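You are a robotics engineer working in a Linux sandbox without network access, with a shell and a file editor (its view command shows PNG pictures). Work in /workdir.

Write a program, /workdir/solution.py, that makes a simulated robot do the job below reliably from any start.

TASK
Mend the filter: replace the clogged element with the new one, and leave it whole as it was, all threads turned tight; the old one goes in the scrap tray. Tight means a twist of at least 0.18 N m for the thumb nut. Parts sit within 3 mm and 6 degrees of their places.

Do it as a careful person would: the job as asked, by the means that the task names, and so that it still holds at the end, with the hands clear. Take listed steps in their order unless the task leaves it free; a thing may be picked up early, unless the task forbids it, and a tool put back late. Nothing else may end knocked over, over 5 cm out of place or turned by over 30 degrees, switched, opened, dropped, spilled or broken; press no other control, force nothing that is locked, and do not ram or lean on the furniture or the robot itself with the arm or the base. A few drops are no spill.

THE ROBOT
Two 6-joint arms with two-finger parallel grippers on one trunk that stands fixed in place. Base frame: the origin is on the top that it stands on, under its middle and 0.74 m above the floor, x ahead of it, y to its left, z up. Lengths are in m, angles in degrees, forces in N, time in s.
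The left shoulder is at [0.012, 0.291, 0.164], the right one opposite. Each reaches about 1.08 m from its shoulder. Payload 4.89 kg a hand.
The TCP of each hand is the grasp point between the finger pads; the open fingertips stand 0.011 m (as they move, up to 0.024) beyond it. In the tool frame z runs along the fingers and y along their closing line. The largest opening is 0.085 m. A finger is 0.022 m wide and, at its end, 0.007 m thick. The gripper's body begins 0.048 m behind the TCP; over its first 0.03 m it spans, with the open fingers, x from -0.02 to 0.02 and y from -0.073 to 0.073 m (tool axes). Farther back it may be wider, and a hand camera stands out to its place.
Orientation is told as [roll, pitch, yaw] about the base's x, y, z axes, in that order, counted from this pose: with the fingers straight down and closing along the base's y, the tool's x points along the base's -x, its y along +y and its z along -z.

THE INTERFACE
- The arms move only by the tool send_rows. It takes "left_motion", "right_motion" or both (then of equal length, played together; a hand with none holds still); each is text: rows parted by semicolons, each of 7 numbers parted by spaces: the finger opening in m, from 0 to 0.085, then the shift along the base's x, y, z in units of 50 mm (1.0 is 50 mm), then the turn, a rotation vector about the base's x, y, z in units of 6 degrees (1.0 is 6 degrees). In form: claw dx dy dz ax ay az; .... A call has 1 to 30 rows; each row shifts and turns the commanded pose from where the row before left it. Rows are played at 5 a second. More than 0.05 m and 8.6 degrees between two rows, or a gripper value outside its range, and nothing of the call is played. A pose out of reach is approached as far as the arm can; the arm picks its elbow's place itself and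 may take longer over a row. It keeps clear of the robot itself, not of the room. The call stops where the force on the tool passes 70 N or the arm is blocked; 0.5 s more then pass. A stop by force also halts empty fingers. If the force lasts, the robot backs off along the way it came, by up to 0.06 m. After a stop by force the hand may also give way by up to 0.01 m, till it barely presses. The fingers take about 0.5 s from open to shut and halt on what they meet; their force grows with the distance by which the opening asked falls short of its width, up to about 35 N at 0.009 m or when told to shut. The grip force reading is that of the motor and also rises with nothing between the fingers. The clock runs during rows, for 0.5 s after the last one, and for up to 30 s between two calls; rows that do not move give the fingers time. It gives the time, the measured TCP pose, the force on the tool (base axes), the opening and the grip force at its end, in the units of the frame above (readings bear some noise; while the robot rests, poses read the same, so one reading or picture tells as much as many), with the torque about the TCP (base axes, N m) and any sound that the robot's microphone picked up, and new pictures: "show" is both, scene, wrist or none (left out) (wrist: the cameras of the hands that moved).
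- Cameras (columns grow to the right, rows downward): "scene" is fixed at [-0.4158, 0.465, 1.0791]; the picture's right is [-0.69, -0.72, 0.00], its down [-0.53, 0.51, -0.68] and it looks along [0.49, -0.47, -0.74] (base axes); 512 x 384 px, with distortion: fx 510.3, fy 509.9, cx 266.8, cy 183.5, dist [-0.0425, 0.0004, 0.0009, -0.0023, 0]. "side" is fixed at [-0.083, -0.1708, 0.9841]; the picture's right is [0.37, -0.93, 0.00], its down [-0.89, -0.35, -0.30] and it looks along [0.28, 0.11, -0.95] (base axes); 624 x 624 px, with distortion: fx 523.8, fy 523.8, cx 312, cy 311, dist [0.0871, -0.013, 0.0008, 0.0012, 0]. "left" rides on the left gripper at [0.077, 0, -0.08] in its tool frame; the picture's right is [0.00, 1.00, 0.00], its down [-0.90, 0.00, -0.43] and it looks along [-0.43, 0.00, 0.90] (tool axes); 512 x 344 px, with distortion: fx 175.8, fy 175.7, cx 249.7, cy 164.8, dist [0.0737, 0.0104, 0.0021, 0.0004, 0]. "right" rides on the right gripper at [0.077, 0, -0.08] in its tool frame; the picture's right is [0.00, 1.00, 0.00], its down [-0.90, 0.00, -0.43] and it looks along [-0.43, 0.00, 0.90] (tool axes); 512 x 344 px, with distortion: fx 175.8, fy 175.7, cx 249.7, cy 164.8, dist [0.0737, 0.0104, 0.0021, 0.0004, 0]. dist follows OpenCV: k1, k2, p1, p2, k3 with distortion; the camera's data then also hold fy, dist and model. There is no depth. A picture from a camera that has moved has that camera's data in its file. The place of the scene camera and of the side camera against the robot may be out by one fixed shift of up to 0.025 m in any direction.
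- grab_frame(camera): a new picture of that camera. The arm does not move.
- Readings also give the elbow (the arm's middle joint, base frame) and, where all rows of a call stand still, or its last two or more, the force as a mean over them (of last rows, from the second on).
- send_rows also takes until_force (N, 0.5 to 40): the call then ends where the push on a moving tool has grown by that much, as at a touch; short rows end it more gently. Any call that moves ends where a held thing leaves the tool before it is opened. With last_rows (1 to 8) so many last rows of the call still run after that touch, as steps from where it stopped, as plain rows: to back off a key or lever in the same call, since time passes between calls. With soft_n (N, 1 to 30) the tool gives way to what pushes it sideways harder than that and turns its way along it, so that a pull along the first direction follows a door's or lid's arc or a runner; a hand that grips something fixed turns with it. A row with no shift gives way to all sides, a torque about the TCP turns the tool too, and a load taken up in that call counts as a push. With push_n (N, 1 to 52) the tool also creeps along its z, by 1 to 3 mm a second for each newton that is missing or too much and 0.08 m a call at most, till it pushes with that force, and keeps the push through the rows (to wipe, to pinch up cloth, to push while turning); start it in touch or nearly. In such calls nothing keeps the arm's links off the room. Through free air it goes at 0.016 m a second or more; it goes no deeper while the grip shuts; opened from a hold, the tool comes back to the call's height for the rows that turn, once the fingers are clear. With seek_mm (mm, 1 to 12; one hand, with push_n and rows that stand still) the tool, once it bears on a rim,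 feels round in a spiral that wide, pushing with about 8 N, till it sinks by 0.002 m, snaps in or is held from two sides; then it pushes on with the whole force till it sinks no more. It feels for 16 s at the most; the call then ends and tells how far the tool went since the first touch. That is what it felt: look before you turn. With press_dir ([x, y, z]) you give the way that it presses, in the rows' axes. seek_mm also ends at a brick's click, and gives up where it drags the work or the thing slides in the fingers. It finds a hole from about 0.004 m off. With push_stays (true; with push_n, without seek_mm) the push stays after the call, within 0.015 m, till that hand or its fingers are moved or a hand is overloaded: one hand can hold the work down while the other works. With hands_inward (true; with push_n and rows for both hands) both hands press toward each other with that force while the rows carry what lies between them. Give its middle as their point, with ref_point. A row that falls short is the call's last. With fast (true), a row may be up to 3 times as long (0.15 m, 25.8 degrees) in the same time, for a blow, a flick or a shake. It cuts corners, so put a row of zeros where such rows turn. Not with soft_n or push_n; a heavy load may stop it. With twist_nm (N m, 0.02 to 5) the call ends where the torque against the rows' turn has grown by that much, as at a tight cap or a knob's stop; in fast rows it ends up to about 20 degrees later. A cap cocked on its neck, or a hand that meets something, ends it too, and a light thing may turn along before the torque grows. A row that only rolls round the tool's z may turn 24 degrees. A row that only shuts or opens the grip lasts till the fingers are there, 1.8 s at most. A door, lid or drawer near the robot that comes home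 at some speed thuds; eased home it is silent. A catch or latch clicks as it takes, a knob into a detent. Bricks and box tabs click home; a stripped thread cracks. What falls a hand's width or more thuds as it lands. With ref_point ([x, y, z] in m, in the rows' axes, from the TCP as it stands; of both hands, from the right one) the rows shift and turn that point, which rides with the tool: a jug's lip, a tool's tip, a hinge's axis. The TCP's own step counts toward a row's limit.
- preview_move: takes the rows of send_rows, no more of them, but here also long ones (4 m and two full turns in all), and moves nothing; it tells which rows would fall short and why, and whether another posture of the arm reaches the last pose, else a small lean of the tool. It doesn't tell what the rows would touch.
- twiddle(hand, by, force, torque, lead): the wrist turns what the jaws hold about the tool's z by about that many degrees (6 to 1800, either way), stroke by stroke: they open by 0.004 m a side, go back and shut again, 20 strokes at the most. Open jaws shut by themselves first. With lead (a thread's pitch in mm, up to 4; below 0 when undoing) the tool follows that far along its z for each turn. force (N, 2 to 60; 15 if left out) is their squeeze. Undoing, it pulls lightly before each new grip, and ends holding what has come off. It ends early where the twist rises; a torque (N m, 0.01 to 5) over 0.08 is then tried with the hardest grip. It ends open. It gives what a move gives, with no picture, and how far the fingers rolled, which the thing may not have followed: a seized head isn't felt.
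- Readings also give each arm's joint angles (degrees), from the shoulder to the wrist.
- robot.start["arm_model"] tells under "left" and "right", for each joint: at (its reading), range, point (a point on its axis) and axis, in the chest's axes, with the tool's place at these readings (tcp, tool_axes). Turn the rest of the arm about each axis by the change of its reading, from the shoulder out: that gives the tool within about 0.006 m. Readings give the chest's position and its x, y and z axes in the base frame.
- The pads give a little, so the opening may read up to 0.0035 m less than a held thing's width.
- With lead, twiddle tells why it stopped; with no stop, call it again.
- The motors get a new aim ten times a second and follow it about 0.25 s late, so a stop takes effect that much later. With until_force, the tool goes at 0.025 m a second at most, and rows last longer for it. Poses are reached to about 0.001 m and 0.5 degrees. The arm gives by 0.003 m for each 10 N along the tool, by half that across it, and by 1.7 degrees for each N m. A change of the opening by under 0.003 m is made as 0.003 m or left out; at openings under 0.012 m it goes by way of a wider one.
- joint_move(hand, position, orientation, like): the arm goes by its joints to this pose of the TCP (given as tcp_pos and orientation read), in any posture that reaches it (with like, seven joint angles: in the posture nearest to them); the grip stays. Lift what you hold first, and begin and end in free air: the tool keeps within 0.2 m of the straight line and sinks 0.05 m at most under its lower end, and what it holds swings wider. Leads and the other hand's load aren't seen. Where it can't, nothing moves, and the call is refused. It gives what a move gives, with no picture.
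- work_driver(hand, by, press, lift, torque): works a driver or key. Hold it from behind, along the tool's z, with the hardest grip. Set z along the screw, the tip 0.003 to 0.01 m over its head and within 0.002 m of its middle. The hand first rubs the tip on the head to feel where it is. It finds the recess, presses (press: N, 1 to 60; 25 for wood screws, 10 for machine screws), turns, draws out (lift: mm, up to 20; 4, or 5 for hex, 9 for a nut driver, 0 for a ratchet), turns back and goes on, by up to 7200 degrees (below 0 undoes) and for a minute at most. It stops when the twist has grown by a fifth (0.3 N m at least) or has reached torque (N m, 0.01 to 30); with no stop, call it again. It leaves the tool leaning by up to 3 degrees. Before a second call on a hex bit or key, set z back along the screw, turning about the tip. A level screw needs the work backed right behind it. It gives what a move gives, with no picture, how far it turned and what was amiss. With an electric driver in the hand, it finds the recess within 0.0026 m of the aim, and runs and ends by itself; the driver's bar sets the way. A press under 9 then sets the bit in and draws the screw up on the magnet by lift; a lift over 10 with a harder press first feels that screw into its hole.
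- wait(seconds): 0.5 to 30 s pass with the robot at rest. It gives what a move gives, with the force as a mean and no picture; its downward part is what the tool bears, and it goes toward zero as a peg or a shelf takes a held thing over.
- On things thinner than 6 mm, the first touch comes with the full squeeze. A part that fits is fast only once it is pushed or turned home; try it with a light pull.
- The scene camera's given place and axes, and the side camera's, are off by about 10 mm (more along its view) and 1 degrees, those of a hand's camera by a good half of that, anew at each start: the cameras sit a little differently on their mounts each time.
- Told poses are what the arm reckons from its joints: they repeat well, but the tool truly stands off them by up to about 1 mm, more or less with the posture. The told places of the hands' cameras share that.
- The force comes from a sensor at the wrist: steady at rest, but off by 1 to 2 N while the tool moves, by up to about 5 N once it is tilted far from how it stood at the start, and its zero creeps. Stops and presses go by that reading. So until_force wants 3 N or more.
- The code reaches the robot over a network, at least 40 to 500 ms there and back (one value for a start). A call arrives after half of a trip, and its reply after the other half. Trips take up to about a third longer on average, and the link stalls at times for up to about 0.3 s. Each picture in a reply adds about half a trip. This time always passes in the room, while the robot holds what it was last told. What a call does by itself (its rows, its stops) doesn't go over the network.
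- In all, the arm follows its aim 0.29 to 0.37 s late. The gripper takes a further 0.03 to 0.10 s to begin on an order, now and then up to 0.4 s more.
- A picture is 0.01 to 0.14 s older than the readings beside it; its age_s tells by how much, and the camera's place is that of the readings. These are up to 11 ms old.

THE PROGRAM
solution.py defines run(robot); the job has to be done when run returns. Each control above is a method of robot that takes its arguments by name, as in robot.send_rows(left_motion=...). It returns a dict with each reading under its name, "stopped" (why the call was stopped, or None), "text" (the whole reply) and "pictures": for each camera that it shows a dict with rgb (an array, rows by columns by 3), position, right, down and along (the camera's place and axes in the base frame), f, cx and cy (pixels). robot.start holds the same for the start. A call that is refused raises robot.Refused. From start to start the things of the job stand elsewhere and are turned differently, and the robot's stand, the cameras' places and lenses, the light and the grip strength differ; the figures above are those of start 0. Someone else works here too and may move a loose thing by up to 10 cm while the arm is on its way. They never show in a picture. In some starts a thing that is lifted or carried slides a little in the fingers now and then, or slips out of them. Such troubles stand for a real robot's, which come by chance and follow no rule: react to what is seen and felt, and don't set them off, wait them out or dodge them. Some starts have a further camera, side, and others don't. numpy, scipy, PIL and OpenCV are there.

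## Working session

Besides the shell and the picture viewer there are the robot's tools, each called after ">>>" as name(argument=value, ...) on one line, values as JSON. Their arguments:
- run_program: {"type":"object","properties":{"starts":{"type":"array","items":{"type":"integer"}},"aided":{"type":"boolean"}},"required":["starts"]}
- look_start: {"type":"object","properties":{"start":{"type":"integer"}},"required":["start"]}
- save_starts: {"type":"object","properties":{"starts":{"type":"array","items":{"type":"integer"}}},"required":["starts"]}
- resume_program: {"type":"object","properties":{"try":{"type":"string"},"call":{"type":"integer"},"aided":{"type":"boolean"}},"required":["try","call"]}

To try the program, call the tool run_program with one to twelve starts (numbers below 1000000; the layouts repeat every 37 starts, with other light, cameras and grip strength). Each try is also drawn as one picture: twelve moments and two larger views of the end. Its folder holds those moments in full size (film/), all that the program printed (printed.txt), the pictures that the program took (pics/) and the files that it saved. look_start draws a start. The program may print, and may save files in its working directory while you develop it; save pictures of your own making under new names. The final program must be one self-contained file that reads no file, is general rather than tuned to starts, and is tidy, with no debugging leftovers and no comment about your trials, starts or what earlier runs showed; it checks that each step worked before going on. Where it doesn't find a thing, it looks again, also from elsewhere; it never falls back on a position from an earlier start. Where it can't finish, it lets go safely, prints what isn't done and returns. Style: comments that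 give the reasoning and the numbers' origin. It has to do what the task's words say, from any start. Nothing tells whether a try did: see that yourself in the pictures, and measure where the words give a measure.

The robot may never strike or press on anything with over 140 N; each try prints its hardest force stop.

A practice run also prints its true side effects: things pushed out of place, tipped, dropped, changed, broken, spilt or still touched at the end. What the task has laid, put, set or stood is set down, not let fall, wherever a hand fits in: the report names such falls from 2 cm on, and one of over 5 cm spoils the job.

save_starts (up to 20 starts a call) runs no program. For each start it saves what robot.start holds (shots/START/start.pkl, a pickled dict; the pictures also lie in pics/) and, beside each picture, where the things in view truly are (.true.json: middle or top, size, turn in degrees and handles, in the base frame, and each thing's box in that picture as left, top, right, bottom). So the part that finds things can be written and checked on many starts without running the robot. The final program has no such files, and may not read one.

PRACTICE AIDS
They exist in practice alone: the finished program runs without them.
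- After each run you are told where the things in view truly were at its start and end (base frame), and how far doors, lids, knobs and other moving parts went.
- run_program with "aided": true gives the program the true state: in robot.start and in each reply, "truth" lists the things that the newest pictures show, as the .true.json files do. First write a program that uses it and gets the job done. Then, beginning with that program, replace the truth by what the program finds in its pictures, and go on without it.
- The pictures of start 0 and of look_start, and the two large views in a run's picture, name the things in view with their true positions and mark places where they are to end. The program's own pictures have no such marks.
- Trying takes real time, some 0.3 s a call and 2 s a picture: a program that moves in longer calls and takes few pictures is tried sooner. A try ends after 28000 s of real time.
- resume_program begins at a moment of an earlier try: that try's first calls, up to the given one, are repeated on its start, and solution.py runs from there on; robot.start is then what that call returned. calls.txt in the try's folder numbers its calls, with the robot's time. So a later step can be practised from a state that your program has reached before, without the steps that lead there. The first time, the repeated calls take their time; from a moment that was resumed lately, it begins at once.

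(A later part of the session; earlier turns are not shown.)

```bash
cd /workdir; cat src/a_geom.py; cat src/c_hand.py; cat src/e_dev.py
```

```text
import itertools
from dataclasses import dataclass

import cv2
import numpy as np
from scipy import ndimage, optimize
from scipy.spatial.transform import Rotation

# ---------------------------------------------------------------------------------------------
# Sizes. Metres, degrees and newtons in the base frame; the bench top is z = 0.
# A pose is [x, y, z, roll, pitch, yaw] of the TCP, as the robot tells it.
# ---------------------------------------------------------------------------------------------


@dataclass(frozen=True)
class Part:
    """A round part that sits on the filter's stud."""
    name: str
    radius: float   # outer radius
    height: float
    home: float     # height of its top when it sits in its place on the filter
    width: float    # diameter where the fingers take it
    bite: float     # how far below its top the fingertips reach


# The stack from the top down. The bites give the pads a hold without touching the part below.
NUT = Part('thumb nut', 0.015, 0.015, 0.1112, 0.030, 0.012)
BOWL = Part('bowl', 0.0265, 0.0645, 0.0965, 0.053, 0.024)
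SEAT = Part('spring seat', 0.015, 0.012, 0.092, 0.019, 0.008)
OLD = Part('clogged element', 0.020, 0.048, 0.080, 0.040, 0.022)
NEW = Part('new element', 0.020, 0.048, 0.080, 0.040, 0.022)

STUD_TOP = 0.108
PLATE = np.array([0.04, 0.06])          # half sizes of the filter's blue base plate
TRAY = np.array([0.065, 0.05])          # half sizes of the scrap tray, over its walls
TRAY_RIM, TRAY_FLOOR, TRAY_WALL = 0.026, 0.004, 0.006
# The leaflet is an A3 card leaning on a strut. Its frame lies at the middle of its lower edge.
CARD_HALF, CARD_LEAN, CARD_TOP, CARD_BACK = 0.21, 0.145, 0.265, 0.193

# The arm's lengths, from robot.start["arm_model"].
SHOULDER = np.array([0.06, 0.42, 0.164])
UPPER_ARM, FOREARM, WRIST_ASIDE, WRIST_AHEAD, WRIST_UP = 0.425, 0.392, 0.134, 0.1, 0.242
FOLDED = 0.16       # the elbow's stop keeps the wrist at least this far from the shoulder
ROLL_LIMIT = 170    # the last joint ends at 175 degrees
UP = np.array([0.0, 0.0, 1.0])

AMPLE = 0.025       # a clearance beyond which more is not worth a detour
SCANT = 0.003       # the least clearance at which a move is still made


def pose_at(xy, z, yaw, pitch=0.0):
    return np.array([xy[0], xy[1], z, 0.0, pitch, yaw])


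def tool_axes(poses):
    """The tool's axes, as columns, at one pose or at many."""
    turn = Rotation.from_euler('xyz', np.asarray(poses)[..., 3:], degrees=True)
    return turn.as_matrix() * [-1, 1, -1]


def heading(degrees):
    return np.array([np.cos(np.radians(degrees)), np.sin(np.radians(degrees))])


def into(points, frame):
    """The xy of points in the frame (x, y, turn) of a thing that stands on the bench."""
    c, s = heading(frame[2])
    return (points[..., :2] - frame[:2]) @ np.array([[c, -s], [s, c]])


def out_of(points, frame):
    c, s = heading(frame[2])
    return np.asarray(points) @ np.array([[c, s], [-s, c]]) + frame[:2]


def tip_reach(opening):
    """How far the fingertips stand beyond the TCP: their linkage swings forward as it shuts."""
    return np.interp(opening, [0, 0.018, 0.03, 0.04, 0.053, 0.07, 0.085],
                     [0.0244, 0.0244, 0.0237, 0.0226, 0.0205, 0.0165, 0.011])


def grip_height(part, top):
    """The TCP's height for holding a part whose top lies at the given height."""
    return top - part.bite + tip_reach(part.width)


# ---------------------------------------------------------------------------------------------
# Keeping clear. The robot minds only its own links, so the arm is modelled as a set of balls
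# and everything round it by its distance function.
# ---------------------------------------------------------------------------------------------


def rod_distance(points, a, b):
    along = np.sum((points - a) * (b - a), -1) / np.sum((b - a) ** 2, -1)
    return np.linalg.norm(points - a - np.clip(along, 0, 1)[..., None] * (b - a), axis=-1)


def block_distance(*excess):
    """Distance from a block, given how far the points lie outside it along each of its axes."""
    excess = np.stack(excess)
    return np.linalg.norm(np.maximum(excess, 0), axis=0) + np.minimum(excess.max(0), 0)


def post_distance(points, xy, radius, top):
    return block_distance(np.linalg.norm(points[..., :2] - xy, axis=-1) - radius,
                          points[..., 2] - top)


def box_distance(points, frame, half, top):
    flat = np.abs(into(points, frame)) - half
    return block_distance(flat[..., 0], flat[..., 1], points[..., 2] - top)


def card_distance(points, frame):
    """Distance from the leaflet, taken as a solid wedge from its face back to its strut."""
    back, along = np.moveaxis(into(points, frame), -1, 0)
    section, ridge = np.stack([back, points[..., 2]], -1), np.array([CARD_LEAN, CARD_TOP])
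    skin = np.minimum(rod_distance(section, np.zeros(2), ridge),
                      rod_distance(section, np.array([CARD_BACK, 0]), ridge))
    inside = points[..., 2] < np.interp(back, [0, CARD_LEAN, CARD_BACK], [0, CARD_TOP, 0])
    return block_distance(np.where(inside, -skin, skin), np.abs(along) - CARD_HALF)


def mast_distance(points):
    """Distance from the robot's own camera mast: its foot, its bracket and its leaning pole."""
    foot = post_distance(points, np.zeros(2), 0.053, 0.09)
    bracket = box_distance(points, np.array([-0.03, 0, 0]), [0.096, 0.021], 0.102) - 0.005
    pole = rod_distance(points, np.array([0.01, 0, 0.1]), np.array([-0.1, 0, 0.75])) - 0.022
    return np.minimum(np.minimum(foot, bracket), pole)


def arm_rods(side, poses):
    """The arm's links as rods (end, end, radius), and how well each pose lies within reach."""
    fingers = tool_axes(poses)[:, :, 2]
    wrist = poses[:, :3] - WRIST_UP * fingers
    shoulder = np.tile(SHOULDER * [1, side, 1], (len(poses), 1))
    dx, dy = (wrist - shoulder)[:, :2].T
    swing = np.arctan2(dy, dx) + side * np.arcsin(np.minimum(WRIST_ASIDE / np.hypot(dx, dy), 1))
    ahead = np.c_[np.cos(swing), np.sin(swing), 0 * swing]
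    inward = side * np.cross(ahead, UP)
    link = side * np.cross(inward, fingers)
    link /= np.linalg.norm(link, axis=1, keepdims=True)
    cuff = wrist - WRIST_AHEAD * link - WRIST_ASIDE * inward
    far, high = np.sum((cuff - shoulder) * ahead, 1), (cuff - shoulder)[:, 2]
    span = np.hypot(far, high)
    bend = (UPPER_ARM ** 2 + span ** 2 - FOREARM ** 2) / (2 * UPPER_ARM * span)
    lean = np.arctan2(far, high) - np.arccos(np.clip(bend, -1, 1))
    elbow = shoulder + UPPER_ARM * (np.sin(lean)[:, None] * ahead + np.cos(lean)[:, None] * UP)
    rods = [(shoulder - 0.16 * UP, shoulder + 0.02 * UP, 0.065),
            (shoulder + 0.04 * inward, shoulder + 0.155 * inward, 0.06),
            (shoulder + 0.138 * inward, elbow + 0.138 * inward, 0.052),
            (elbow + 0.02 * inward, elbow + 0.15 * inward, 0.058),
            (elbow, cuff, 0.043),
            (cuff - 0.013 * inward, cuff + WRIST_ASIDE * inward, 0.042),
            (cuff + WRIST_ASIDE * inward, wrist + 0.01 * link, 0.042),
            (wrist - 0.02 * fingers, wrist + 0.15 * fingers, 0.044)]
    roll = side * (poses[:, 5] - np.degrees(swing))
    within = (span > FOLDED) & (span < UPPER_ARM + FOREARM - 0.02) & (np.abs(roll) < ROLL_LIMIT)
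    return rods, within


def hand_balls(opening, load):
    """Rows [x, y, z, radius] in the tool's frame for the fingers, their links and the camera."""
    tip, half = tip_reach(opening), opening / 2
    finger = [[x, half + r - 0.001, tip - back, r] for x in (-0.007, 0, 0.007)
              for back, r in ((0.004, 0.005), (0.013, 0.005), (0.022, 0.006), (0.032, 0.007))]
    finger += [[0, half + 0.011, tip - 0.045, 0.014], [0, half + 0.02, tip - 0.055, 0.015],
               [0, 0.6 * half + 0.031, -0.058, 0.02], [0, 0.3 * half + 0.04, -0.08, 0.022]]
    balls = finger + [[x, -y, z, r] for x, y, z, r in finger]
    balls += [[0.082, 0, -0.09, 0.032], [0.05, 0, -0.125, 0.025]]
    if load:
        top = tip_reach(load.width) - load.bite
        rim = (load.radius - 0.004) * heading(np.arange(0, 360, 30)).T
        balls += [[x, y, z, 0.004] for x, y in rim
                  for z in np.linspace(top + 0.004, top + load.height - 0.004, 5)]
    return np.array(balls)


class Bench:
    """What stands on the bench, as far as it is known."""

    def __init__(self):
        self.card = self.tray = self.plate = None   # frames (x, y, turn)
        self.standing = {}                          # loose parts: part -> xy
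        self.stack_top = NUT.home

    def distance(self, points, ignore=()):
        gaps = [mast_distance(points)]
        if self.card is not None:
            gaps.append(card_distance(points, self.card) - 0.004)   # its place is less sure
        if self.tray is not None and 'tray' not in ignore:
            gaps.append(box_distance(points, self.tray, TRAY, TRAY_RIM))
        if self.plate is not None and 'filter' not in ignore:
            gaps.append(box_distance(points, self.plate, PLATE + 0.003, 0.028))
            gaps.append(post_distance(points, self.plate[:2], BOWL.radius, self.stack_top))
        gaps += [post_distance(points, xy, part.radius, part.height)
                 for part, xy in self.standing.items() if part not in ignore]
        return np.min(gaps, 0)

    def clearance(self, side, poses, opening, other, load=None, ignore=()):
        """The room round one arm at each pose, the other arm being at the pose `other`."""
        poses = np.atleast_2d(poses)
        rods, within = arm_rods(side, poses)
        balls = hand_balls(opening, load)
        hand = poses[:, None, :3] + np.einsum('nij,bj->nbi', tool_axes(poses), balls[:, :3])
        links = [np.linspace(a, b, 9, axis=1) for a, b, _ in rods[1:]]
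        points = np.concatenate([hand] + links, 1)
        radii = np.r_[balls[:, 3], np.repeat([r for _, _, r in rods[1:]], 9)]
        gaps = self.distance(points, ignore)
        # The robot stops short of its own links by about a centimetre.
        for a, b, r in arm_rods(-side, other[None])[0]:
            gaps = np.minimum(gaps, rod_distance(points, a, b) - r - 0.01)
        gaps = np.minimum(gaps, np.linalg.norm(points - other[:3] - 0.05 * UP, axis=-1) - 0.12)
        for a, b, r in rods[:3]:
            own = rod_distance(hand, a[:, None], b[:, None]) - r - 0.01
            gaps[:, :len(balls)] = np.minimum(gaps[:, :len(balls)], own)
        return np.where(within, (gaps - radii).min(1), -1.0)


def between(*poses, step=0.012, turn=8):
    """Poses close together along the straight legs through the given ones."""
    legs = [np.array(poses[:1])]
    for a, b in zip(poses, poses[1:]):
        count = max(np.linalg.norm(b[:3] - a[:3]) / step, np.abs(b[3:] - a[3:]).max() / turn)
        legs.append(np.linspace(a, b, int(count) + 2)[1:])
    return np.concatenate(legs)


# ---------------------------------------------------------------------------------------------
# One arm
# ---------------------------------------------------------------------------------------------


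class Unfinished(Exception):
    """The job cannot go on."""


class Hand:
    """Drives one arm to absolute poses, and keeps its latest readings."""

    def __init__(self, robot, name):
        self.robot, self.name = robot, name
        self.side = 1 if name == 'left' else -1
        self.note(robot.start)
        self.aim = self.pose.copy()     # the commanded pose, from which rows count
        self.grip = 0.085               # the opening asked
        self.load = None                # the part in the fingers
        self.camera = Camera()

    def note(self, reply):
        self.pose = np.r_[reply[f'{self.name}_tcp_pos'], reply[f'{self.name}_orientation']]
        # Yaw is told within one turn; the first and last joints say which turn it is.
        joints = reply[f'{self.name}_joint angles']
        self.pose[5] += 360 * round((self.side * (joints[6] - joints[0]) - self.pose[5]) / 360)
        self.force = np.array(reply[f'{self.name}_wrist_force'])
        self.opening = reply[f'{self.name}_opening']

    def rows(self, path, step, turn):
        rows = []
        for a, b in zip(path, path[1:]):
            spin = Rotation.from_matrix(tool_axes(b) @ tool_axes(a).T).magnitude()
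            spin = max(np.degrees(spin), abs(b[5] - a[5]))
            count = max(np.linalg.norm(b[:3] - a[:3]) / step, spin / turn, 1)
            poses = np.linspace(a, b, int(np.ceil(count - 1e-6)) + 1)
            for p, q in zip(poses, poses[1:]):
                twist = Rotation.from_matrix(tool_axes(q) @ tool_axes(p).T).as_rotvec(degrees=True)
                values = [self.grip, *(q[:3] - p[:3]) / 0.05, *twist / 6]
                rows.append(' '.join(f'{value:.5f}' for value in values))
        return rows

    def move(self, *path, grip=None, step=0.04, turn=8, still=0, free=True, **options):
        """Go through the poses. Returns why the move was stopped, or None.

        `free` says that nothing holds the tool off its aim at the end.
        """
        if grip is not None:
            self.grip = grip
        path = [self.aim, *(path or [self.aim])]
        path += path[-1:] * still
        rows = self.rows(path, step, turn)
        for first in range(0, len(rows), 30):
            motion = {f'{self.name}_motion': ';'.join(rows[first:first + 30])}
            reply = self.robot.send_rows(**motion, **options)
            self.note(reply)
            if reply['stopped']:
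                break
        error = self.pose - path[-1]
        dev_move(self, reply, path[-1], options)
        short = np.abs(error[:3]).max() > (0.004 if free else 0.012) or abs(error[5]) > 8
        if reply['stopped'] or short or 'push_n' in options:
            # The robot then takes the pose that it has come to as its new aim.
            self.aim = self.pose.copy()
            return reply['stopped'] or ('fell short' if short else None)
        # The robot's own aim drifts a little; part of the error is only the joints' dead band.
        self.aim = path[-1].copy()
        if free:
            self.aim[:3] += 0.4 * error[:3]
        return None

    def at(self, xy=None, z=None, yaw=None):
        """The present aim with the fingers straight down, and with the given parts replaced."""
        return pose_at(self.aim[:2] if xy is None else xy, self.aim[2] if z is None else z,
                       self.aim[5] if yaw is None else yaw)

        self.move(grip=opening, free=False)

    def look(self):
        reply = self.robot.grab_frame(camera=self.name)
        dev_truth(reply)
        return View(self.camera, reply['pictures'][self.name])

    def reaches(self, *path):
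        """Whether the robot, which knows its own links best, can follow this path."""
        rows = ';'.join(self.rows([self.aim, *path], 0.2, 60))
        return 'fall short' not in self.robot.preview_move(**{f'{self.name}_motion': rows})['text']


LOG = open('log.txt', 'w')
def say(*a):
    print(*a, file=LOG, flush=True)
    if a[0].startswith(("Not done", "DONE")): print(*a)
def dbg(*a):
    print(*a, file=LOG, flush=True)
def mm(v): return np.round(np.asarray(v) * 1000, 1).tolist()
def dev_truth(reply):
    for t in reply.get('truth', []):
        if t['name'] in ('thumb nut', 'filter bowl', 'spring seat', 'new element', 'clogged element'):
            dbg('        true', t['name'], t.get('centre'), t.get('yaw'), t.get('tilt'))
def dev_move(h, rd, goal, options):
    ex = [l[:150] for l in rd['text'].split('\n') if not l.startswith(('t:', 'left_', 'right_', 'chest', 'head pan', 'left joints', 'right joints'))]
    dbg('   ', h.name[0], rd['t'], mm(h.pose[:3]), h.pose[3:].round(1).tolist(), 'err', mm((h.pose - goal)[:3]), 'F', h.force.tolist(), 'Tz', rd[h.name + '_torque'][2], 'op', h.opening, options or '', *ex)
    if rd['stopped'] and not ('until_force' in options or 'twist_nm' in options or 'seek_mm' in options) or 'heard' in rd['text']:
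        print('   !', rd['t'], mm(h.pose[:3]), *ex)
```

```bash
cd /workdir; cat src/b_see.py
```

```text
# ---------------------------------------------------------------------------------------------
# Seeing. Only the hands' cameras are used: the fixed ones are often hidden behind the arms.
# ---------------------------------------------------------------------------------------------

CELL = 0.004    # the grid on which things are first searched for
GRID = np.moveaxis(np.mgrid[-0.24:0.52:CELL, -0.44:0.44:CELL], 0, -1)


def raised(xy, z):
    return np.concatenate([xy, np.broadcast_to(z, np.shape(xy)[:-1])[..., None]], -1)


def ramp(values, low, high):
    return np.clip((values - low) / (high - low), 0, 1)


class Camera:
    """What is learnt about one hand's camera."""

    def __init__(self):
        self.mount = np.zeros(6)    # its true seat: shift and turn (radians) in its own axes
        self.grey = None            # the colour that it gives the grey bench
        self.calibrated = False


class View:
    """One picture, with maps of how yellow, red, blue and light each pixel is."""

    def __init__(self, camera, picture):
        self.camera, self.picture = camera, picture
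        self.position = np.array(picture['position'])
        self.axes = np.array([picture['right'], picture['down'], picture['along']])
        self.rgb = cv2.GaussianBlur(picture['rgb'].astype(np.float32), (0, 0), 0.6)
        if camera.grey is None:
            camera.grey = self.bench_colour()
        self.rgb *= 100 / camera.grey.astype(np.float32)
        r, g, b = np.moveaxis(self.rgb, -1, 0)
        top = self.rgb.max(-1) + 12     # the 12 keeps the grain of dark pixels from counting
        self.yellow = (np.minimum(r, g) - b) / top
        self.red = (r - np.maximum(g, b)) / top
        self.blue = (b - r) / top
        self.light = (r + g) / 200

    def bench_colour(self):
        """Much of what lies between the arms is bench, which is bluer than leaflet and floor."""
        points = raised(np.moveaxis(np.mgrid[-0.03:0.2:CELL, -0.3:0.3:CELL], 0, -1), 0)
        colours = self.sample(self.rgb, points).reshape(-1, 3)
        colours = colours[colours[:, 1] > 0.6 * np.nanmedian(colours[:, 1])]
        order = np.argsort(colours[:, 2] / (colours[:, 0] + 1))
        return np.median(colours[order[int(0.5 * len(order)):int(0.8 * len(order))]], 0)

    def project(self, points, mount=None):
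        """Pixels of points in the base frame; far off the picture for those not in front."""
        mount = self.camera.mount if mount is None else mount
        local = (points - self.position) @ self.axes.T - mount[:3]
        local = local @ Rotation.from_rotvec(mount[3:]).as_matrix()
        x, y = np.moveaxis(local[..., :2] / np.maximum(local[..., 2:], 1e-3), -1, 0)
        k1, k2, p1, p2, k3 = self.picture['dist']
        r2 = np.minimum(x * x + y * y, 4)
        radial = 1 + r2 * (k1 + r2 * (k2 + r2 * k3))
        u = x * radial + 2 * p1 * x * y + p2 * (r2 + 2 * x * x)
        v = y * radial + 2 * p2 * x * y + p1 * (r2 + 2 * y * y)
        pixels = np.stack([u * self.picture['f'] + self.picture['cx'],
                           v * self.picture['fy'] + self.picture['cy']], -1)
        return np.where((local[..., 2:] > 0.01) & (r2[..., None] < 4), pixels, -1000)

    def sample(self, image, points):
        """A map's values at a table of points; NaN outside the picture."""
        pixels = self.project(points).astype(np.float32)
        return cv2.remap(image.astype(np.float32), pixels, None, cv2.INTER_LINEAR,
                         borderValue=[np.nan] * 3)

    def beside_card(self, card):
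        """A map that is 0 on the leaflet, whose drawings look just like the real things."""
        mask = np.ones(self.light.shape, np.uint8)
        if card is not None:
            pixels = self.project(card_points(card, *np.mgrid[0:1:30j, -1:1:40j]))
            for i, j in np.ndindex(29, 39):
                patch = pixels[[i, i + 1, i + 1, i], [j, j, j + 1, j + 1]]
                if patch.min() > -1000:
                    cv2.fillConvexPoly(mask, patch.round().astype(np.int32), 0)
        return mask


def card_points(frame, up, along):
    """Points of the leaflet's face; `up` runs from 0 to 1 and `along` from -1 to 1."""
    return raised(out_of(np.stack([up * CARD_LEAN, along * CARD_HALF], -1), frame), up * CARD_TOP)


def ring(radius, count=24):
    return radius * heading(np.arange(count) * 360 / count).T


def outline(half, count=8):
    """Points round a rectangle."""
    corners = np.array([[1, 1], [-1, 1], [-1, -1], [1, -1], [1, 1]]) * half
    return np.concatenate([np.linspace(a, b, count, False) for a, b in zip(corners, corners[1:])])


def search(views, marks, turns=(0,), allowed=True):
    """The frame (x, y, turn) at which a pattern fits the views best, and its mean score.

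    marks(view) lists the pattern as (map, height, points, weight): the map should be 1 at these
    points where the weight is positive and 0 where it is negative. A thing fits in all views
    only at its true place and height, which is what tells it from look-alikes.
    """
    pad, (rows, columns) = 70, GRID.shape[:2]
    total = np.zeros((len(turns), rows, columns), np.float32)
    for view in views:
        score = np.zeros_like(total)
        for image, z, points, weight in marks(view):
            layer = np.pad(np.nan_to_num(view.sample(image, raised(GRID, z))), pad)
            layer *= weight / len(points)
            for k, turn in enumerate(turns):
                for i, j in np.rint(out_of(points, [0, 0, turn]) / CELL).astype(int) + pad:
                    score[k] += layer[i:i + rows, j:j + columns]
        total += np.maximum(score, 0) / len(views)
    total = ndimage.gaussian_filter(total, (0, 0.7, 0.7)) * allowed
    k, i, j = np.unravel_index(total.argmax(), total.shape)
    # The middle of the peak is finer than the grid.
    peak = np.maximum(total[k] - 0.85 * total[k, i, j] + 1e-9, 0)
    peak *= np.linalg.norm(GRID - GRID[i, j], axis=-1) < 0.03
    return np.r_[np.tensordot(peak, GRID) / peak.sum(), turns[k]], total[k, i, j]


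def find_card(views):
    """The leaflet: cream just inside its lower and side edges, and not just outside."""
    def marks(view):
        cream = ramp(view.yellow, 0.02, 0.07) * ramp(view.light, 0.6, 1.2)
        foot = np.linspace([0, -CARD_HALF], [0, CARD_HALF], 16)
        found = [(cream, 0.012, foot + [0.006, 0], 0.5), (cream, 0, foot - [0.01, 0], -0.5)]
        for up in np.linspace(0.1, 0.7, 5):
            for inset, weight in ((0.008, 0.1), (-0.008, -0.1)):
                edges = [[up * CARD_LEAN, way * (CARD_HALF - inset)] for way in (-1, 1)]
                found.append((cream, up * CARD_TOP, edges, weight))
        return found
    # It stands behind the work or behind the robot, and faces the work.
    turns = np.r_[-24:25:2, 156:205:2]
    facing = np.moveaxis((GRID - [0.05, 0]) @ heading(turns), -1, 0) > 0
    return search(views, marks, turns, facing)


def find_filter(views, card):
    """The filter: a blue plate under a dark nut, with the bowl's amber top round the nut."""
    def marks(view):
        blue = ramp(view.blue, 0.1, 0.22) * view.beside_card(card)
        amber = ramp(view.yellow, 0.1, 0.3) * view.beside_card(card)
        return [(blue, 0.004, outline(PLATE - 0.006), 0.8), (blue, 0, outline(PLATE + 0.01), -0.8),
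                (amber, BOWL.home, ring(0.022), 0.6), (amber, NUT.home, ring(0.007), -0.6),
                (amber, BOWL.home, ring(0.036), -0.3)]
    return search(views, marks, np.arange(-90, 90, 10))


def find_tray(views, card):
    """The tray: red along its rim and on its floor, and not round it."""
    def marks(view):
        red = ramp(view.red, 0.25, 0.4) * view.beside_card(card)
        return [(red, TRAY_RIM, outline(TRAY - 0.005), 0.7), (red, TRAY_FLOOR, ring(0.035), 0.3),
                (red, TRAY_RIM, outline(TRAY + 0.007), -0.7)]
    return search(views, marks, np.arange(-90, 90, 5))


def find_element(views, card, allowed=True):
    """The new element: from foot to top a purer yellow than any brass."""
    def marks(view):
        yellow = ramp(view.yellow, 0.3, 0.42) * view.beside_card(card)
        return [(yellow, NEW.height, ring(0.014), 0.7), (yellow, 0.01, ring(0.01), 0.3),
                (yellow, NEW.height / 2, ring(0.05), -1)]
    return search(views, marks, allowed=allowed)


# The circular edges that a part shows from above: (radius, depth below its top, weight).
ELEMENT_RIMS = [(0.02, 0, 2), (0.008, 0, 1)]
RIMS = {NUT: [(0.0143, 0, 2), (0.0034, 0, 1), (0.0143, NUT.height, 1)],
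        BOWL: [(0.026, 0, 1), (0.0135, 0, 1), (0.0038, 0, 0.5)],
        SEAT: [(0.015, 0.009, 1), (0.0095, 0, 1), (0.0035, 0, 0.5)],
        OLD: ELEMENT_RIMS, NEW: ELEMENT_RIMS}


def find_rims(view, rims, top, near, reach):
    """The middle of a set of level circles, within `reach` of `near`, and how well they fit.

    The picture is laid flat at each circle's height; edges count by running along the circle.
    The fit is about 1 for clean edges all round and about 0 for bench.
    """
    cell = 0.0005 if reach < 0.04 else 0.001
    span = int((max(radius for radius, _, _ in rims) + 0.003) / cell)
    half = int(reach / cell) + span
    offsets = np.moveaxis(np.mgrid[-half:half + 1, -half:half + 1], 0, -1) * cell
    local = offsets[half - span:half + span + 1, half - span:half + span + 1] @ [1, 1j]
    maps = np.dstack([np.log(view.light + 0.1), 2 * view.yellow, 2 * view.red])
    pixel = np.linalg.norm(view.position - raised(near, top)) / view.picture['f']
    score = 0
    for radius, depth, weight in rims:
        flat = view.sample(maps, raised(near + offsets, top - depth))
        flat = cv2.GaussianBlur(flat, (0, 0), max(0.6, 0.4 * pixel / cell))
        dx, dy = np.nan_to_num(np.gradient(flat, cell / pixel, axis=(0, 1)))
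        # Squaring doubles the angles, so that an edge counts whichever side is the lighter.
        edge = ((dx + 1j * dy) ** 2).sum(-1)
        edge /= (np.abs(edge) + 0.04 ** 2) ** 0.75 * 0.4
        band = np.exp(-((np.abs(local) - radius) / max(cell, 0.7 * pixel)) ** 2)
        if depth and radius == rims[0][0]:      # of a foot only the camera's side shows
            band *= (local / ((view.position[:2] - near) @ [1, 1j] + 1e-9)).real > 0
        kernel = band * np.exp(2j * np.angle(local)) * weight / band.sum()
        score = (score + cv2.filter2D(edge.real, -1, kernel.real)
                 + cv2.filter2D(edge.imag, -1, kernel.imag))
    score = score / sum(weight for _, _, weight in rims) * (np.linalg.norm(offsets, axis=-1) < reach)
    best = np.unravel_index(score.argmax(), score.shape)
    peak = np.maximum(score - 0.7 * score[best] + 1e-9, 0)
    peak *= np.linalg.norm(offsets - offsets[best], axis=-1) < 0.003
    return near + np.tensordot(peak, offsets) / peak.sum(), score[best]


def calibrate(sightings, guess):
    """Fit the camera's seat to pictures of one standing point, and return that point's xy.

    Each sighting is (view, height, xy as found). The camera's error turns with the hand while
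    the point stays, so sightings from different sides and heights tell the two apart.
    """
    camera = sightings[0][0].camera
    seen = [view.project(raised(xy, z)) for view, z, xy in sightings]
    spread = np.r_[0.005, 0.005, 0.008, np.radians([0.6] * 3)]  # what the mount may be off by

    def misfit(unknown):
        pixels = [view.project(raised(unknown[6:], z), unknown[:6] * spread)
                  for view, z, _ in sightings]
        return np.r_[(np.array(pixels) - seen).ravel() / 0.3, 0.5 * unknown[:6]]

    fit = optimize.least_squares(misfit, np.r_[np.zeros(6), guess], loss='soft_l1',
                                 x_scale=[1] * 6 + [0.005] * 2)
    camera.mount = fit.x[:6] * spread
    return fit.x[6:], 0.3 * np.abs(fit.fun[:-6]).max()


def bare_bench(views):
    """The cells of the grid round which some view shows nothing but grey bench."""
    bare = np.zeros(GRID.shape[:2], bool)
    disc = np.linalg.norm(np.mgrid[-8:9, -8:9], axis=0) <= 8
    for view in views:
        tint = cv2.blur(view.blue, (3, 3))
        grey = (np.abs(tint) < 0.08) & (view.light > 0.35)
        seen = np.nan_to_num(view.sample(grey, raised(GRID, 0)))
        bare |= cv2.filter2D(seen, -1, disc / disc.sum()) > 0.97
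    return bare
```

```bash
cd /workdir; cat src/d_job.py
```

```text
# ---------------------------------------------------------------------------------------------
# The job
# ---------------------------------------------------------------------------------------------

PITCH = 0.001       # of the stud's thread
LOOK_OVER = 0.05    # from this far above a thing the TCP's fingers do not hide it
FINGER_ROOM = 0.018  # how much wider than a part the fingers open to come down round it


class Slipped(Exception):
    """A part is not, or no longer, in the fingers as it should be."""


class Job:
    def __init__(self, robot):
        self.robot = robot
        self.hands = [Hand(robot, 'left'), Hand(robot, 'right')]
        self.bench = Bench()
        self.active = None      # the arm at work; the other one is swung aside
        self.main = None        # the arm that takes the filter apart
        self.views = []
        self.bare = None

    def other(self, hand):
        return self.hands[hand is self.hands[0]]

    @property
    def stud(self):
        return self.bench.plate[:2]

    # ----- getting about -----

    def room(self, hand, poses, opening, load=None, ignore=()):
        """Clearance at the poses, with the other arm out of the way."""
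        other = self.other(hand)
        aside = other.pose if self.active is hand else self.way_aside(other)[-1]
        return self.bench.clearance(hand.side, poses, opening, aside, load, ignore)

    def best_yaw(self, hand, xy, low, high, opening, ignore=(), load=None):
        """The yaw with room enough for going up and down over xy, and that room."""
        yaws = -hand.side * np.arange(40, 251, 10)
        poses = [pose_at(xy, z, yaw) for yaw in yaws for z in np.linspace(low, high, 5)]
        room = self.room(hand, poses, opening, load, ignore).reshape(len(yaws), -1).min(1)
        # Near 140 degrees the camera points away from both the mast and the leaflet.
        best = np.argmax(np.minimum(room, AMPLE) - 5e-5 * np.abs(np.abs(yaws) - 140))
        return yaws[best], room[best]

    @staticmethod
    def lookout(hand, yaw=90):
        """High over the bench, between the mast and the leaflet."""
        return pose_at([0.19, hand.side * 0.17], 0.36, -hand.side * yaw)

    def way_aside(self, hand):
        """Poses that swing an arm outward about its foot, as far as the leaflet lets it.

        Its shoulder then no longer hangs over the bench. The hand stays close in while it passes
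        the wall, and then stretches out so that the elbow does not lean back over the work.
        """
        foot = SHOULDER[:2] * [1, hand.side]
        bearings = np.arange(-54, 91, 12)
        radii = np.interp(bearings, [-54, -30, 20, 70], [0.32, 0.3, 0.3, 0.45])
        heights = np.interp(bearings, [-54, 0], [0.4, 0.5])
        way = np.array([pose_at(foot + r * heading(hand.side * a), z, hand.side * (a - 36))
                        for a, r, z in zip(bearings, radii, heights)])
        room = self.bench.clearance(hand.side, way, 0.085, self.lookout(self.other(hand)))
        return way[:max(1, np.cumprod(room > 0.015).sum())]

    def go(self, hand, *path, **options):
        """A move through free air, which has to arrive."""
        why = hand.move(*path, **options)
        self.check_hold(hand)
        if why:
            raise Unfinished(f'the {hand.name} arm did not get where it was sent: {why}')

    def check_hold(self, hand):
        if hand.load and hand.opening < hand.load.width - 0.005:
            raise Slipped(f'the {hand.load.name} has left the fingers')

    def travel(self, hand, goal):
        """Go to a pose above the things, as low and as directly as there is room for."""
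        start, other = hand.at(), self.other(hand).pose
        ends = self.bench.clearance(hand.side, [start, goal], hand.opening, other, hand.load)
        lowest = max(start[2], goal[2])
        levels = [lowest] + [z for z in (0.14, 0.17, 0.2, 0.26, 0.34) if z > lowest + 0.01]
        yaws = [(start[5] + goal[5]) / 2, -hand.side * 140, -hand.side * 190]
        detours = [None] + sorted(
            itertools.product([0.11, 0.16, 0.21], np.arange(-0.2, 0.21, 0.1), yaws),
            key=lambda v: np.hypot(*(v[:2] - start[:2])) + np.hypot(*(v[:2] - goal[:2])))
        best, best_spare = None, -np.inf
        for via, z in itertools.product(detours, levels):
            path = [pose_at(start, z, start[5]), pose_at(goal, z, goal[5]), goal]
            if via:
                path.insert(1, pose_at(via, z, via[2]))
            poses = between(start, *path)
            room = self.bench.clearance(hand.side, poses, hand.opening, other, hand.load)
            # Near its ends a way cannot have more room than they have.
            away = [np.linalg.norm(poses[:, :3] - end[:3], axis=1) for end in (start, goal)]
            wanted = np.minimum(AMPLE, np.minimum(ends[0] + 0.1 * away[0], ends[1] + 0.1 * away[1]))
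            spare = (room - wanted).min()
            if spare > best_spare and room.min() > min(SCANT, ends.min() - 0.001):
                best, best_spare = path, spare
            if best_spare > -0.002:
                break
        if best is None:
            raise Unfinished(f'the {hand.name} arm has no clear way to {goal[:3].round(3)}')
        dbg('  travel', mm(ends), mm(best_spare), len(best), mm(best[0][2]))
        self.go(hand, *best, step=0.03 if hand.load else 0.04, still=1)

    def use(self, hand):
        """Let this arm work, with the other one swung aside."""
        if self.active is hand:
            return
        idle = self.other(hand)
        if self.active:
            self.travel(idle, self.lookout(idle))
        self.go(idle, *self.way_aside(idle))
        if self.active:
            self.go(hand, *self.way_aside(hand)[::-1], self.lookout(hand))
        self.active = hand

    # ----- finding things -----

    def survey(self):
        """Find the leaflet, the filter, the tray and the new element from high up."""
        # The arm that is nearer to the middle makes way first; each begins by backing off the wall.
        for hand in sorted(self.hands, key=lambda hand: hand.side * hand.pose[1]):
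            up = hand.at(hand.aim[:2] - [0.03, 0], max(0.36, hand.aim[2]))
            self.go(hand, up, self.lookout(hand, 170), still=1)
            self.views.append(hand.look())
            self.go(hand, self.lookout(hand), turn=20, still=1)
        self.views += [hand.look() for hand in self.hands]
        bench = self.bench
        bench.card, fit = find_card(self.views)
        say('card', bench.card.round(3), round(fit, 2))
        bench.plate, fit = find_filter(self.views, bench.card)
        say('filter', bench.plate.round(3), round(fit, 2))
        bench.tray, fit = find_tray(self.views, bench.card)
        say('tray', bench.tray.round(3), round(fit, 2))
        place, fit = find_element(self.views, bench.card)
        bench.standing[NEW] = place[:2]
        say('element', place.round(3), round(fit, 2))
        self.bare = bare_bench(self.views)

    def calibrate_on(self, hand, rims, xy, top):
        """Look at a standing part from three sides and two heights; returns its xy."""
        yaws = -hand.side * np.arange(70, 231, 10)
        sightings = []
        for rise, count, way in ((0.1, 2, 1), (0.04, 3, -1)):
            poses = np.array([pose_at(xy, top + rise, yaw) for yaw in yaws])[::way]
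            room = self.room(hand, poses, hand.opening)
            poses = poses[room > min(0.01, np.median(room))]
            for pose in poses[np.linspace(0, len(poses) - 1, count).astype(int)]:
                self.travel(hand, pose)
                view = hand.look()
                found, fit = find_rims(view, rims, top, xy, 0.025)
                dbg('  sight', mm(found), round(fit, 2))
                self.views.append(view)
                if fit > 0.4:
                    sightings.append((view, top, found))
        if len(sightings) < 3:
            raise Unfinished('the hand camera could not be calibrated')
        xy, misfit = calibrate(sightings, xy)
        hand.camera.calibrated = True
        say('calibrated', hand.name, mm(xy), round(misfit, 2), mm(hand.camera.mount[:3]))
        return xy

    def sight(self, hand, part):
        """Hover over a part on the bench and find its exact place."""
        for _ in range(4):
            xy = self.bench.standing[part]
            if not hand.camera.calibrated:
                xy = self.bench.standing[part] = self.calibrate_on(hand, RIMS[part], xy, part.height)
            yaw, _ = self.grip_yaw(hand, part, xy)
            self.travel(hand, pose_at(xy, part.height + LOOK_OVER, yaw))
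            found, fit = find_rims(hand.look(), RIMS[part], part.height, xy, 0.025)
            say('sight', part.name, mm(found), mm(found - xy), round(fit, 2))
            if fit < 0.35:
                raise Unfinished(f'the {part.name} is not where it was')
            self.bench.standing[part] = found
            if np.linalg.norm(found - xy) < 0.006:
                return found, yaw
        raise Unfinished(f'the {part.name} does not stay put')

    # ----- choosing -----

    def grip_yaw(self, hand, part, xy, floor=0.0, ignore=None):
        top = floor + part.height
        return self.best_yaw(hand, xy, grip_height(part, top), top + LOOK_OVER,
                             part.width + FINGER_ROOM, [ignore or part])

    def stud_yaw(self, hand, part):
        return self.best_yaw(hand, self.stud, grip_height(part, part.home), self.over_stud(part),
                             part.width + FINGER_ROOM, ['filter'])

    @staticmethod
    def over_stud(part):
        return grip_height(part, STUD_TOP + 0.012 + part.height)

    def free_spot(self, hand, part):
        """The nearest bare place where this hand can stand a part, or None."""
        cells = GRID[::3, ::3][self.bare[::3, ::3]]
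        cells = cells[(cells[:, 0] > 0) & (np.abs(cells[:, 1]) < 0.3)]
        cells = cells[self.bench.distance(raised(cells, 0.01)) > part.radius + 0.025]
        for xy in self.bench.standing.values():     # leave room for the fingers round the others
            cells = cells[np.linalg.norm(cells - xy, axis=1) > 0.08]
        cells = cells[np.argsort(np.linalg.norm(cells - self.stud, axis=1))]
        best, best_room = None, 0.008
        for xy in cells[:120]:
            room = self.grip_yaw(hand, part, xy)[1]
            if room > best_room:
                best, best_room = xy, room
            if room > 0.02:
                break
        return best

    def tray_spot(self, hand):
        """Where in the tray this hand can best stand the old element, and its room there."""
        slack = TRAY - TRAY_WALL - OLD.radius - 0.012
        spots = out_of(np.r_[[[0, 0]], outline(slack, 2)], self.bench.tray)
        rooms = [self.grip_yaw(hand, OLD, xy, TRAY_FLOOR, 'tray')[1] for xy in spots]
        best = int(np.argmax(np.minimum(rooms, 0.015)))
        return spots[best], rooms[best]

    def choose_main(self):
        """The arm that can lay the three parts aside and leaves the least to the other."""
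        def merit(hand):
            standing = dict(self.bench.standing)
            rooms = [self.tray_spot(hand)[1], self.grip_yaw(hand, NEW, standing[NEW])[1]]
            for part in (NUT, BOWL, SEAT):
                spot = self.free_spot(hand, part)
                if spot is not None:
                    self.bench.standing[part] = spot
            laid, self.bench.standing = len(self.bench.standing), standing
            say('merit', hand.name, laid, mm(rooms))
            return laid, sum(room > 0.01 for room in rooms), min(rooms)
        return max(self.hands, key=merit)

    def hand_for(self, room_of):
        """The arm at work if it has room, else whichever has more."""
        if room_of(self.active) > 0.01:
            return self.active
        hand = max(self.hands, key=room_of)
        if room_of(hand) < SCANT:
            raise Unfinished('neither arm can get there')
        return hand

    # ----- handling -----

    def lower(self, hand, xy, z, force=4):
        """Go down gently to z, or to a touch before that. Returns whether it touched."""
        why = hand.move(hand.at(xy, z), step=0.002 if hand.aim[2] - z < 0.03 else 0.004,
                        until_force=force)
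        self.check_hold(hand)
        return why is not None

    def grasp(self, hand, part, xy, top):
        """Come down round a part and shut the fingers on it."""
        z = grip_height(part, top)
        self.go(hand, hand.at(xy, max(hand.aim[2] - 0.02, top + 0.028)))
        if self.lower(hand, xy, z, force=6):
            raise Unfinished(f'the fingers met something on the way down to the {part.name}')
        hand.set_grip(part.width - 0.008)
        if not -0.004 < hand.opening - part.width < 0.002:
            raise Unfinished(f'the fingers did not find the {part.name}')
        hand.load = part

    def release(self, hand, z):
        """Open, and go straight up to z."""
        part, hand.load = hand.load, None
        hand.set_grip(part.width + FINGER_ROOM)
        self.go(hand, hand.at(z=z), step=0.015, still=1)

    def in_hand(self, hand):
        """How far off the tool's axis the held part shows."""
        part = hand.load
        top = hand.pose[2] - grip_height(part, 0)
        found, fit = find_rims(hand.look(), RIMS[part][:2], top, hand.pose[:2], 0.015)
        say('in hand', part.name, mm(into(found, hand.pose[[0, 1, 5]])), round(fit, 2), hand.opening)
        return found - hand.pose[:2], fit

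    def take_from_filter(self, hand, part):
        yaw, _ = self.stud_yaw(hand, part)
        hand.set_grip(part.width + FINGER_ROOM)
        self.travel(hand, pose_at(self.stud, part.home + LOOK_OVER, yaw))
        found, fit = find_rims(hand.look(), RIMS[part], part.home, self.stud, 0.01)
        say('on filter', part.name, mm(found - self.stud), round(fit, 2))
        self.grasp(hand, part, self.stud, part.home)
        self.lift_off(hand)

    def lift_off(self, hand):
        part = hand.load
        why = hand.move(hand.at(self.stud, self.over_stud(part)), step=0.005, until_force=15, still=1)
        self.check_hold(hand)
        if why:
            raise Unfinished(f'the {part.name} does not come off the stud')
        self.bench.stack_top = STUD_TOP
        self.in_hand(hand)

    def stand(self, hand, xy, floor=0.0, ignore=None):
        """Set the held part down, and let go only once it is felt to stand."""
        part = hand.load
        yaw, _ = self.grip_yaw(hand, part, xy, floor, ignore)
        z = grip_height(part, floor + part.height)
        self.travel(hand, pose_at(xy, z + (0.045 if floor else 0.02), yaw))
        self.in_hand(hand)
        touched = self.lower(hand, xy, z - 0.005)
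        say('stand', part.name, touched, mm(hand.pose[2] - z))
        if not touched or hand.pose[2] - z > part.bite:
            raise Unfinished(f'the {part.name} was not felt to stand')
        self.release(hand, floor + part.height + LOOK_OVER)
        found, fit = find_rims(hand.look(), RIMS[part], floor + part.height, xy, 0.015)
        say('stood', part.name, mm(found), mm(found - xy), round(fit, 2))
        self.bench.standing[part] = found

    def lay_aside(self, hand):
        spot = self.free_spot(hand, hand.load)
        if spot is None:
            raise Unfinished(f'there is no free place for the {hand.load.name}')
        self.stand(hand, spot)

    def take_from_bench(self, hand, part):
        hand.set_grip(part.width + FINGER_ROOM)
        xy, _ = self.sight(hand, part)
        self.grasp(hand, part, xy, part.height)
        del self.bench.standing[part]
        self.go(hand, hand.at(z=hand.aim[2] + 0.02), step=0.01, still=1)
        self.in_hand(hand)

    def put_on_stud(self, hand, top):
        """Lower the held part over the stud until its top is no higher than `top`."""
        part = hand.load
        yaw, _ = self.stud_yaw(hand, part)
        self.travel(hand, pose_at(self.stud, self.over_stud(part), yaw))
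        self.in_hand(hand)
        z = grip_height(part, top)
        touched = self.lower(hand, self.stud, z - 0.005)
        say('on stud', part.name, touched, mm(hand.pose[2] - z), mm(hand.pose[:2] - self.stud))
        if hand.pose[2] > z + 0.002:
            hand.move(still=5, free=False, push_n=6, seek_mm=4)
            say('sought', part.name, mm(hand.pose[2] - z), mm(hand.pose[:2] - self.stud))
        if hand.pose[2] > z + 0.002:
            raise Unfinished(f'the {part.name} does not go home')

    def fit(self, hand, part):
        self.take_from_bench(hand, part)
        self.put_on_stud(hand, part.home)
        self.release(hand, part.home + LOOK_OVER)
        found, fit = find_rims(hand.look(), RIMS[part], part.home, self.stud, 0.01)
        say('fitted', part.name, mm(found - self.stud), round(fit, 2))

    # ----- the nut -----

    def stroke_ends(self, hand):
        """The yaws between which the fingers can turn the nut: (lower, higher)."""
        yaws = np.sort(-hand.side * np.arange(50, 231, 5))
        poses = [pose_at(self.stud, grip_height(NUT, NUT.home), yaw) for yaw in yaws]
        room = self.room(hand, poses, NUT.width + 0.01, ignore=['filter'])
        runs, _ = ndimage.label(room > min(0.012, 0.4 * room.max()))
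        yaws = yaws[runs == np.bincount(runs[runs > 0]).argmax()]
        middle = (yaws[0] + yaws[-1]) / 2
        return max(yaws[0], middle - 72), min(yaws[-1], middle + 72)

    def feel_top(self, hand):
        """Touch the nut's top with the shut fingers; returns the TCP's height there."""
        hand.set_grip(0.012)
        z = NUT.home + tip_reach(0.012)
        self.travel(hand, pose_at(self.stud, z + 0.012, np.mean(self.stroke_ends(hand))))
        if not self.lower(hand, self.stud, z - 0.004):
            raise Unfinished('the nut was not felt on the filter')
        felt = hand.pose[2]
        self.go(hand, hand.at(z=z + 0.012))
        say('top', mm(felt - z))
        return felt

    def regrip(self, hand, z, yaw):
        """Let go of the nut, swing back to this yaw and take it again."""
        hand.load = None
        hand.set_grip(NUT.width + 0.01)
        self.go(hand, pose_at(self.stud, z, yaw), turn=24)
        slack = hand.force[2]
        hand.move(grip=NUT.width - 0.012, free=False)
        hand.load = NUT
        self.check_hold(hand)
        return slack

    def nut_is_free(self, hand, slack):
        """A pull of 2.5 mm on a nut that the thread holds loads the arm with some 7 N."""
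        z = hand.aim[2]
        hand.move(hand.at(z=z + 0.0025), still=2, free=False)
        if hand.force[2] > slack - 2.5:
            return True
        hand.move(hand.at(z=z), free=False)
        return False

    def unscrew(self, hand):
        low, high = self.stroke_ends(hand)
        say('strokes', low, high)
        hand.set_grip(NUT.width + 0.01)
        z = grip_height(NUT, NUT.home)
        self.travel(hand, pose_at(self.stud, z + 0.022, low))
        self.grasp(hand, NUT, self.stud, NUT.home)
        turns = 0
        while turns < 12:
            slack = self.regrip(hand, z + turns * PITCH, low)
            turns += (high - low) / 360
            hand.move(hand.at(z=z + turns * PITCH, yaw=high), turn=24, free=False)
            if turns > 3 and self.nut_is_free(hand, slack):
                say('free after', round(turns, 2))
                self.lift_off(hand)
                return turns
        raise Unfinished('the nut does not come off')

    def screw_on(self, hand):
        low, high = self.stroke_ends(hand)
        home = grip_height(NUT, NUT.home)
        self.take_from_bench(hand, NUT)
        self.put_on_stud(hand, NUT.home + 0.007)
        self.bench.stack_top = NUT.home
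        z, turns = hand.pose[2], 0
        while turns < 12:
            start = hand.aim[5]
            z = max(home, z - (start - low) / 360 * PITCH)
            why = hand.move(pose_at(self.stud, z - 0.0005, low), turn=24, free=False, twist_nm=0.12)
            turns += (start - hand.pose[5]) / 360
            if why:
                break
            self.regrip(hand, z, high)
        say('run down', round(turns, 2), why)
        hand.look()
        self.regrip(hand, home, high)
        why = hand.move(hand.at(yaw=high - 60), turn=3, free=False, twist_nm=0.25)
        say('tighten', round(high - hand.pose[5], 1), why)
        hand.look()
        self.regrip(hand, home, high)
        hand.look()
        hand.move(hand.at(yaw=high - 8), turn=2, still=2, free=False)
        hand.look()
        self.release(hand, NUT.home + LOOK_OVER)
        hand.look()

    # ----- the whole -----

    def mend(self):
        self.survey()
        hand = self.main = self.choose_main()
        self.use(hand)
        hand.set_grip(0.056)
        rims = RIMS[NUT] + [(0.026, NUT.home - BOWL.home, 1)]
        self.bench.plate[:2] = self.calibrate_on(hand, rims, self.stud, NUT.home)
        own = [view for view in self.views if view.camera is hand.camera]
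        self.bench.card = find_card(own)[0]
        self.bench.plate[2] = find_filter(own, self.bench.card)[0][2]
        say('again', self.bench.card.round(3), self.bench.plate.round(3))
        whole = self.feel_top(hand)
        self.unscrew(hand)
        self.lay_aside(hand)
        for part in (BOWL, SEAT):
            self.take_from_filter(hand, part)
            self.lay_aside(hand)

        hand = self.hand_for(lambda hand: self.tray_spot(hand)[1])
        self.use(hand)
        self.take_from_filter(hand, OLD)
        self.stand(hand, self.tray_spot(hand)[0], TRAY_FLOOR, 'tray')

        hand = self.hand_for(lambda hand: self.grip_yaw(hand, NEW, self.bench.standing[NEW])[1])
        self.use(hand)
        self.fit(hand, NEW)

        hand = self.main
        self.use(hand)
        for part in (SEAT, BOWL):
            self.fit(hand, part)
        self.screw_on(hand)
        say('DONE top diff', mm(self.feel_top(hand) - whole))
        self.travel(hand, self.lookout(hand))


def run(robot):
    job = Job(robot)
    try:
        job.mend()
    except (Unfinished, Slipped, robot.Refused) as why:
        say(f'Not done: {why}.')
        hand = job.active
        hand.look()
        robot.wait(seconds=2)
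        hand.move(hand.at(z=0.25), still=1)
        hand.look()
```

>>> resume_program(try="019_start77", call=433, aided=true)

```text
start 77: the program ran to its end; ended at 685 s after 69 calls; force stops 0; side effects: none; picture: runs/020_start77/film.png
truly, at the start (base frame, m): new element middle [0.063, 0.189, 0.024], turned 6.0 degrees; spring seat middle [0.095, 0.04, 0.086], turned -90.0 degrees; filter bowl middle [0.095, 0.04, 0.064], turned -90.0 degrees; thumb nut middle [0.095, 0.04, 0.104], turned -90.0 degrees; clogged element middle [0.095, 0.04, 0.056], turned -90.0 degrees; scrap tray top [0.024, -0.23, 0.004], turned -52.0 degrees; light switch rocker middle [0.484, 0.25, 0.453], turned to 7.0 degrees (shut -7.0, open 7.0); filter leaflet middle [0.338, 0.096, 0.133], turned -96.0 degrees
truly, at the end (base frame, m): new element middle [0.095, 0.04, 0.056], turned 75.0 degrees; spring seat middle [0.096, 0.04, 0.086], turned -82.0 degrees; filter bowl middle [0.095, 0.04, 0.064], turned -80.0 degrees; thumb nut middle [0.095, 0.04, 0.104], turned -147.0 degrees; clogged element middle [0.029, -0.231, 0.028], turned -91.0 degrees; scrap tray top [0.024, -0.23, 0.004], turned -52.0 degrees; filter leaflet middle [0.338, 0.096, 0.133], turned -96.0 degrees; scrap tray middle [0.024, -0.23, 0.013], turned -52.0 degrees
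truly, parts that move: light switch rocker turns from -7 (shut) to 7 (open) degrees: 7 at the start, 7 to 7 on the way, 7 at the end; brown box lid flap turns from 90 (shut) to 0 (open) degrees: 0 at the start, 0 to 0 on the way, 0 at the end
start [-125.0]
3 -112.4 Tz 0.28 nut [-127.0] later 0.15 False
6 -115.6 Tz 0.34 nut [-130.0] later 0.15 False
9 -118.4 Tz 0.35 nut [-132.0] later 0.13 False
12 -121.3 Tz 0.43 nut [-135.0] later 0.23 False
15 -124.4 Tz 0.46 nut [-137.0] later 0.23 False
18 -127.4 Tz 0.47 nut [-140.0] later 0.22 False
21 -130.1 Tz 0.54 nut [-142.0] later 0.34 False
24 -133.1 Tz 0.53 nut [-144.0] later 0.3 False
27 -136.4 Tz 0.46 nut [-144.0] later 0.28 False
30 -139.3 Tz 0.43 nut [-145.0] later 0.21 False
33 -142.7 Tz 0.37 nut [-145.0] later 0.22 False
36 -145.8 Tz 0.2 nut [-146.0] later 0.04 False
39 -148.6 Tz 0.25 nut [-146.0] later 0.07 False
42 -151.9 Tz 0.21 nut [-146.0] later 0.1 False
45 -155.0 Tz 0.14 nut [-146.0] later -0.01 False
48 -157.8 Tz 0.14 nut [-146.0] later -0.03 False
51 -160.5 Tz 0.28 nut [-146.0] later 0.09 False
54 -163.5 Tz 0.45 nut [-146.0] later 0.16 False
57 -166.3 Tz 0.57 nut [-146.0] later 0.29 False
60 -169.5 Tz 0.46 nut [-147.0] later 0.25 False
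63 -172.3 Tz 0.37 nut [-147.0] later 0.28 False
[-147.0]
```

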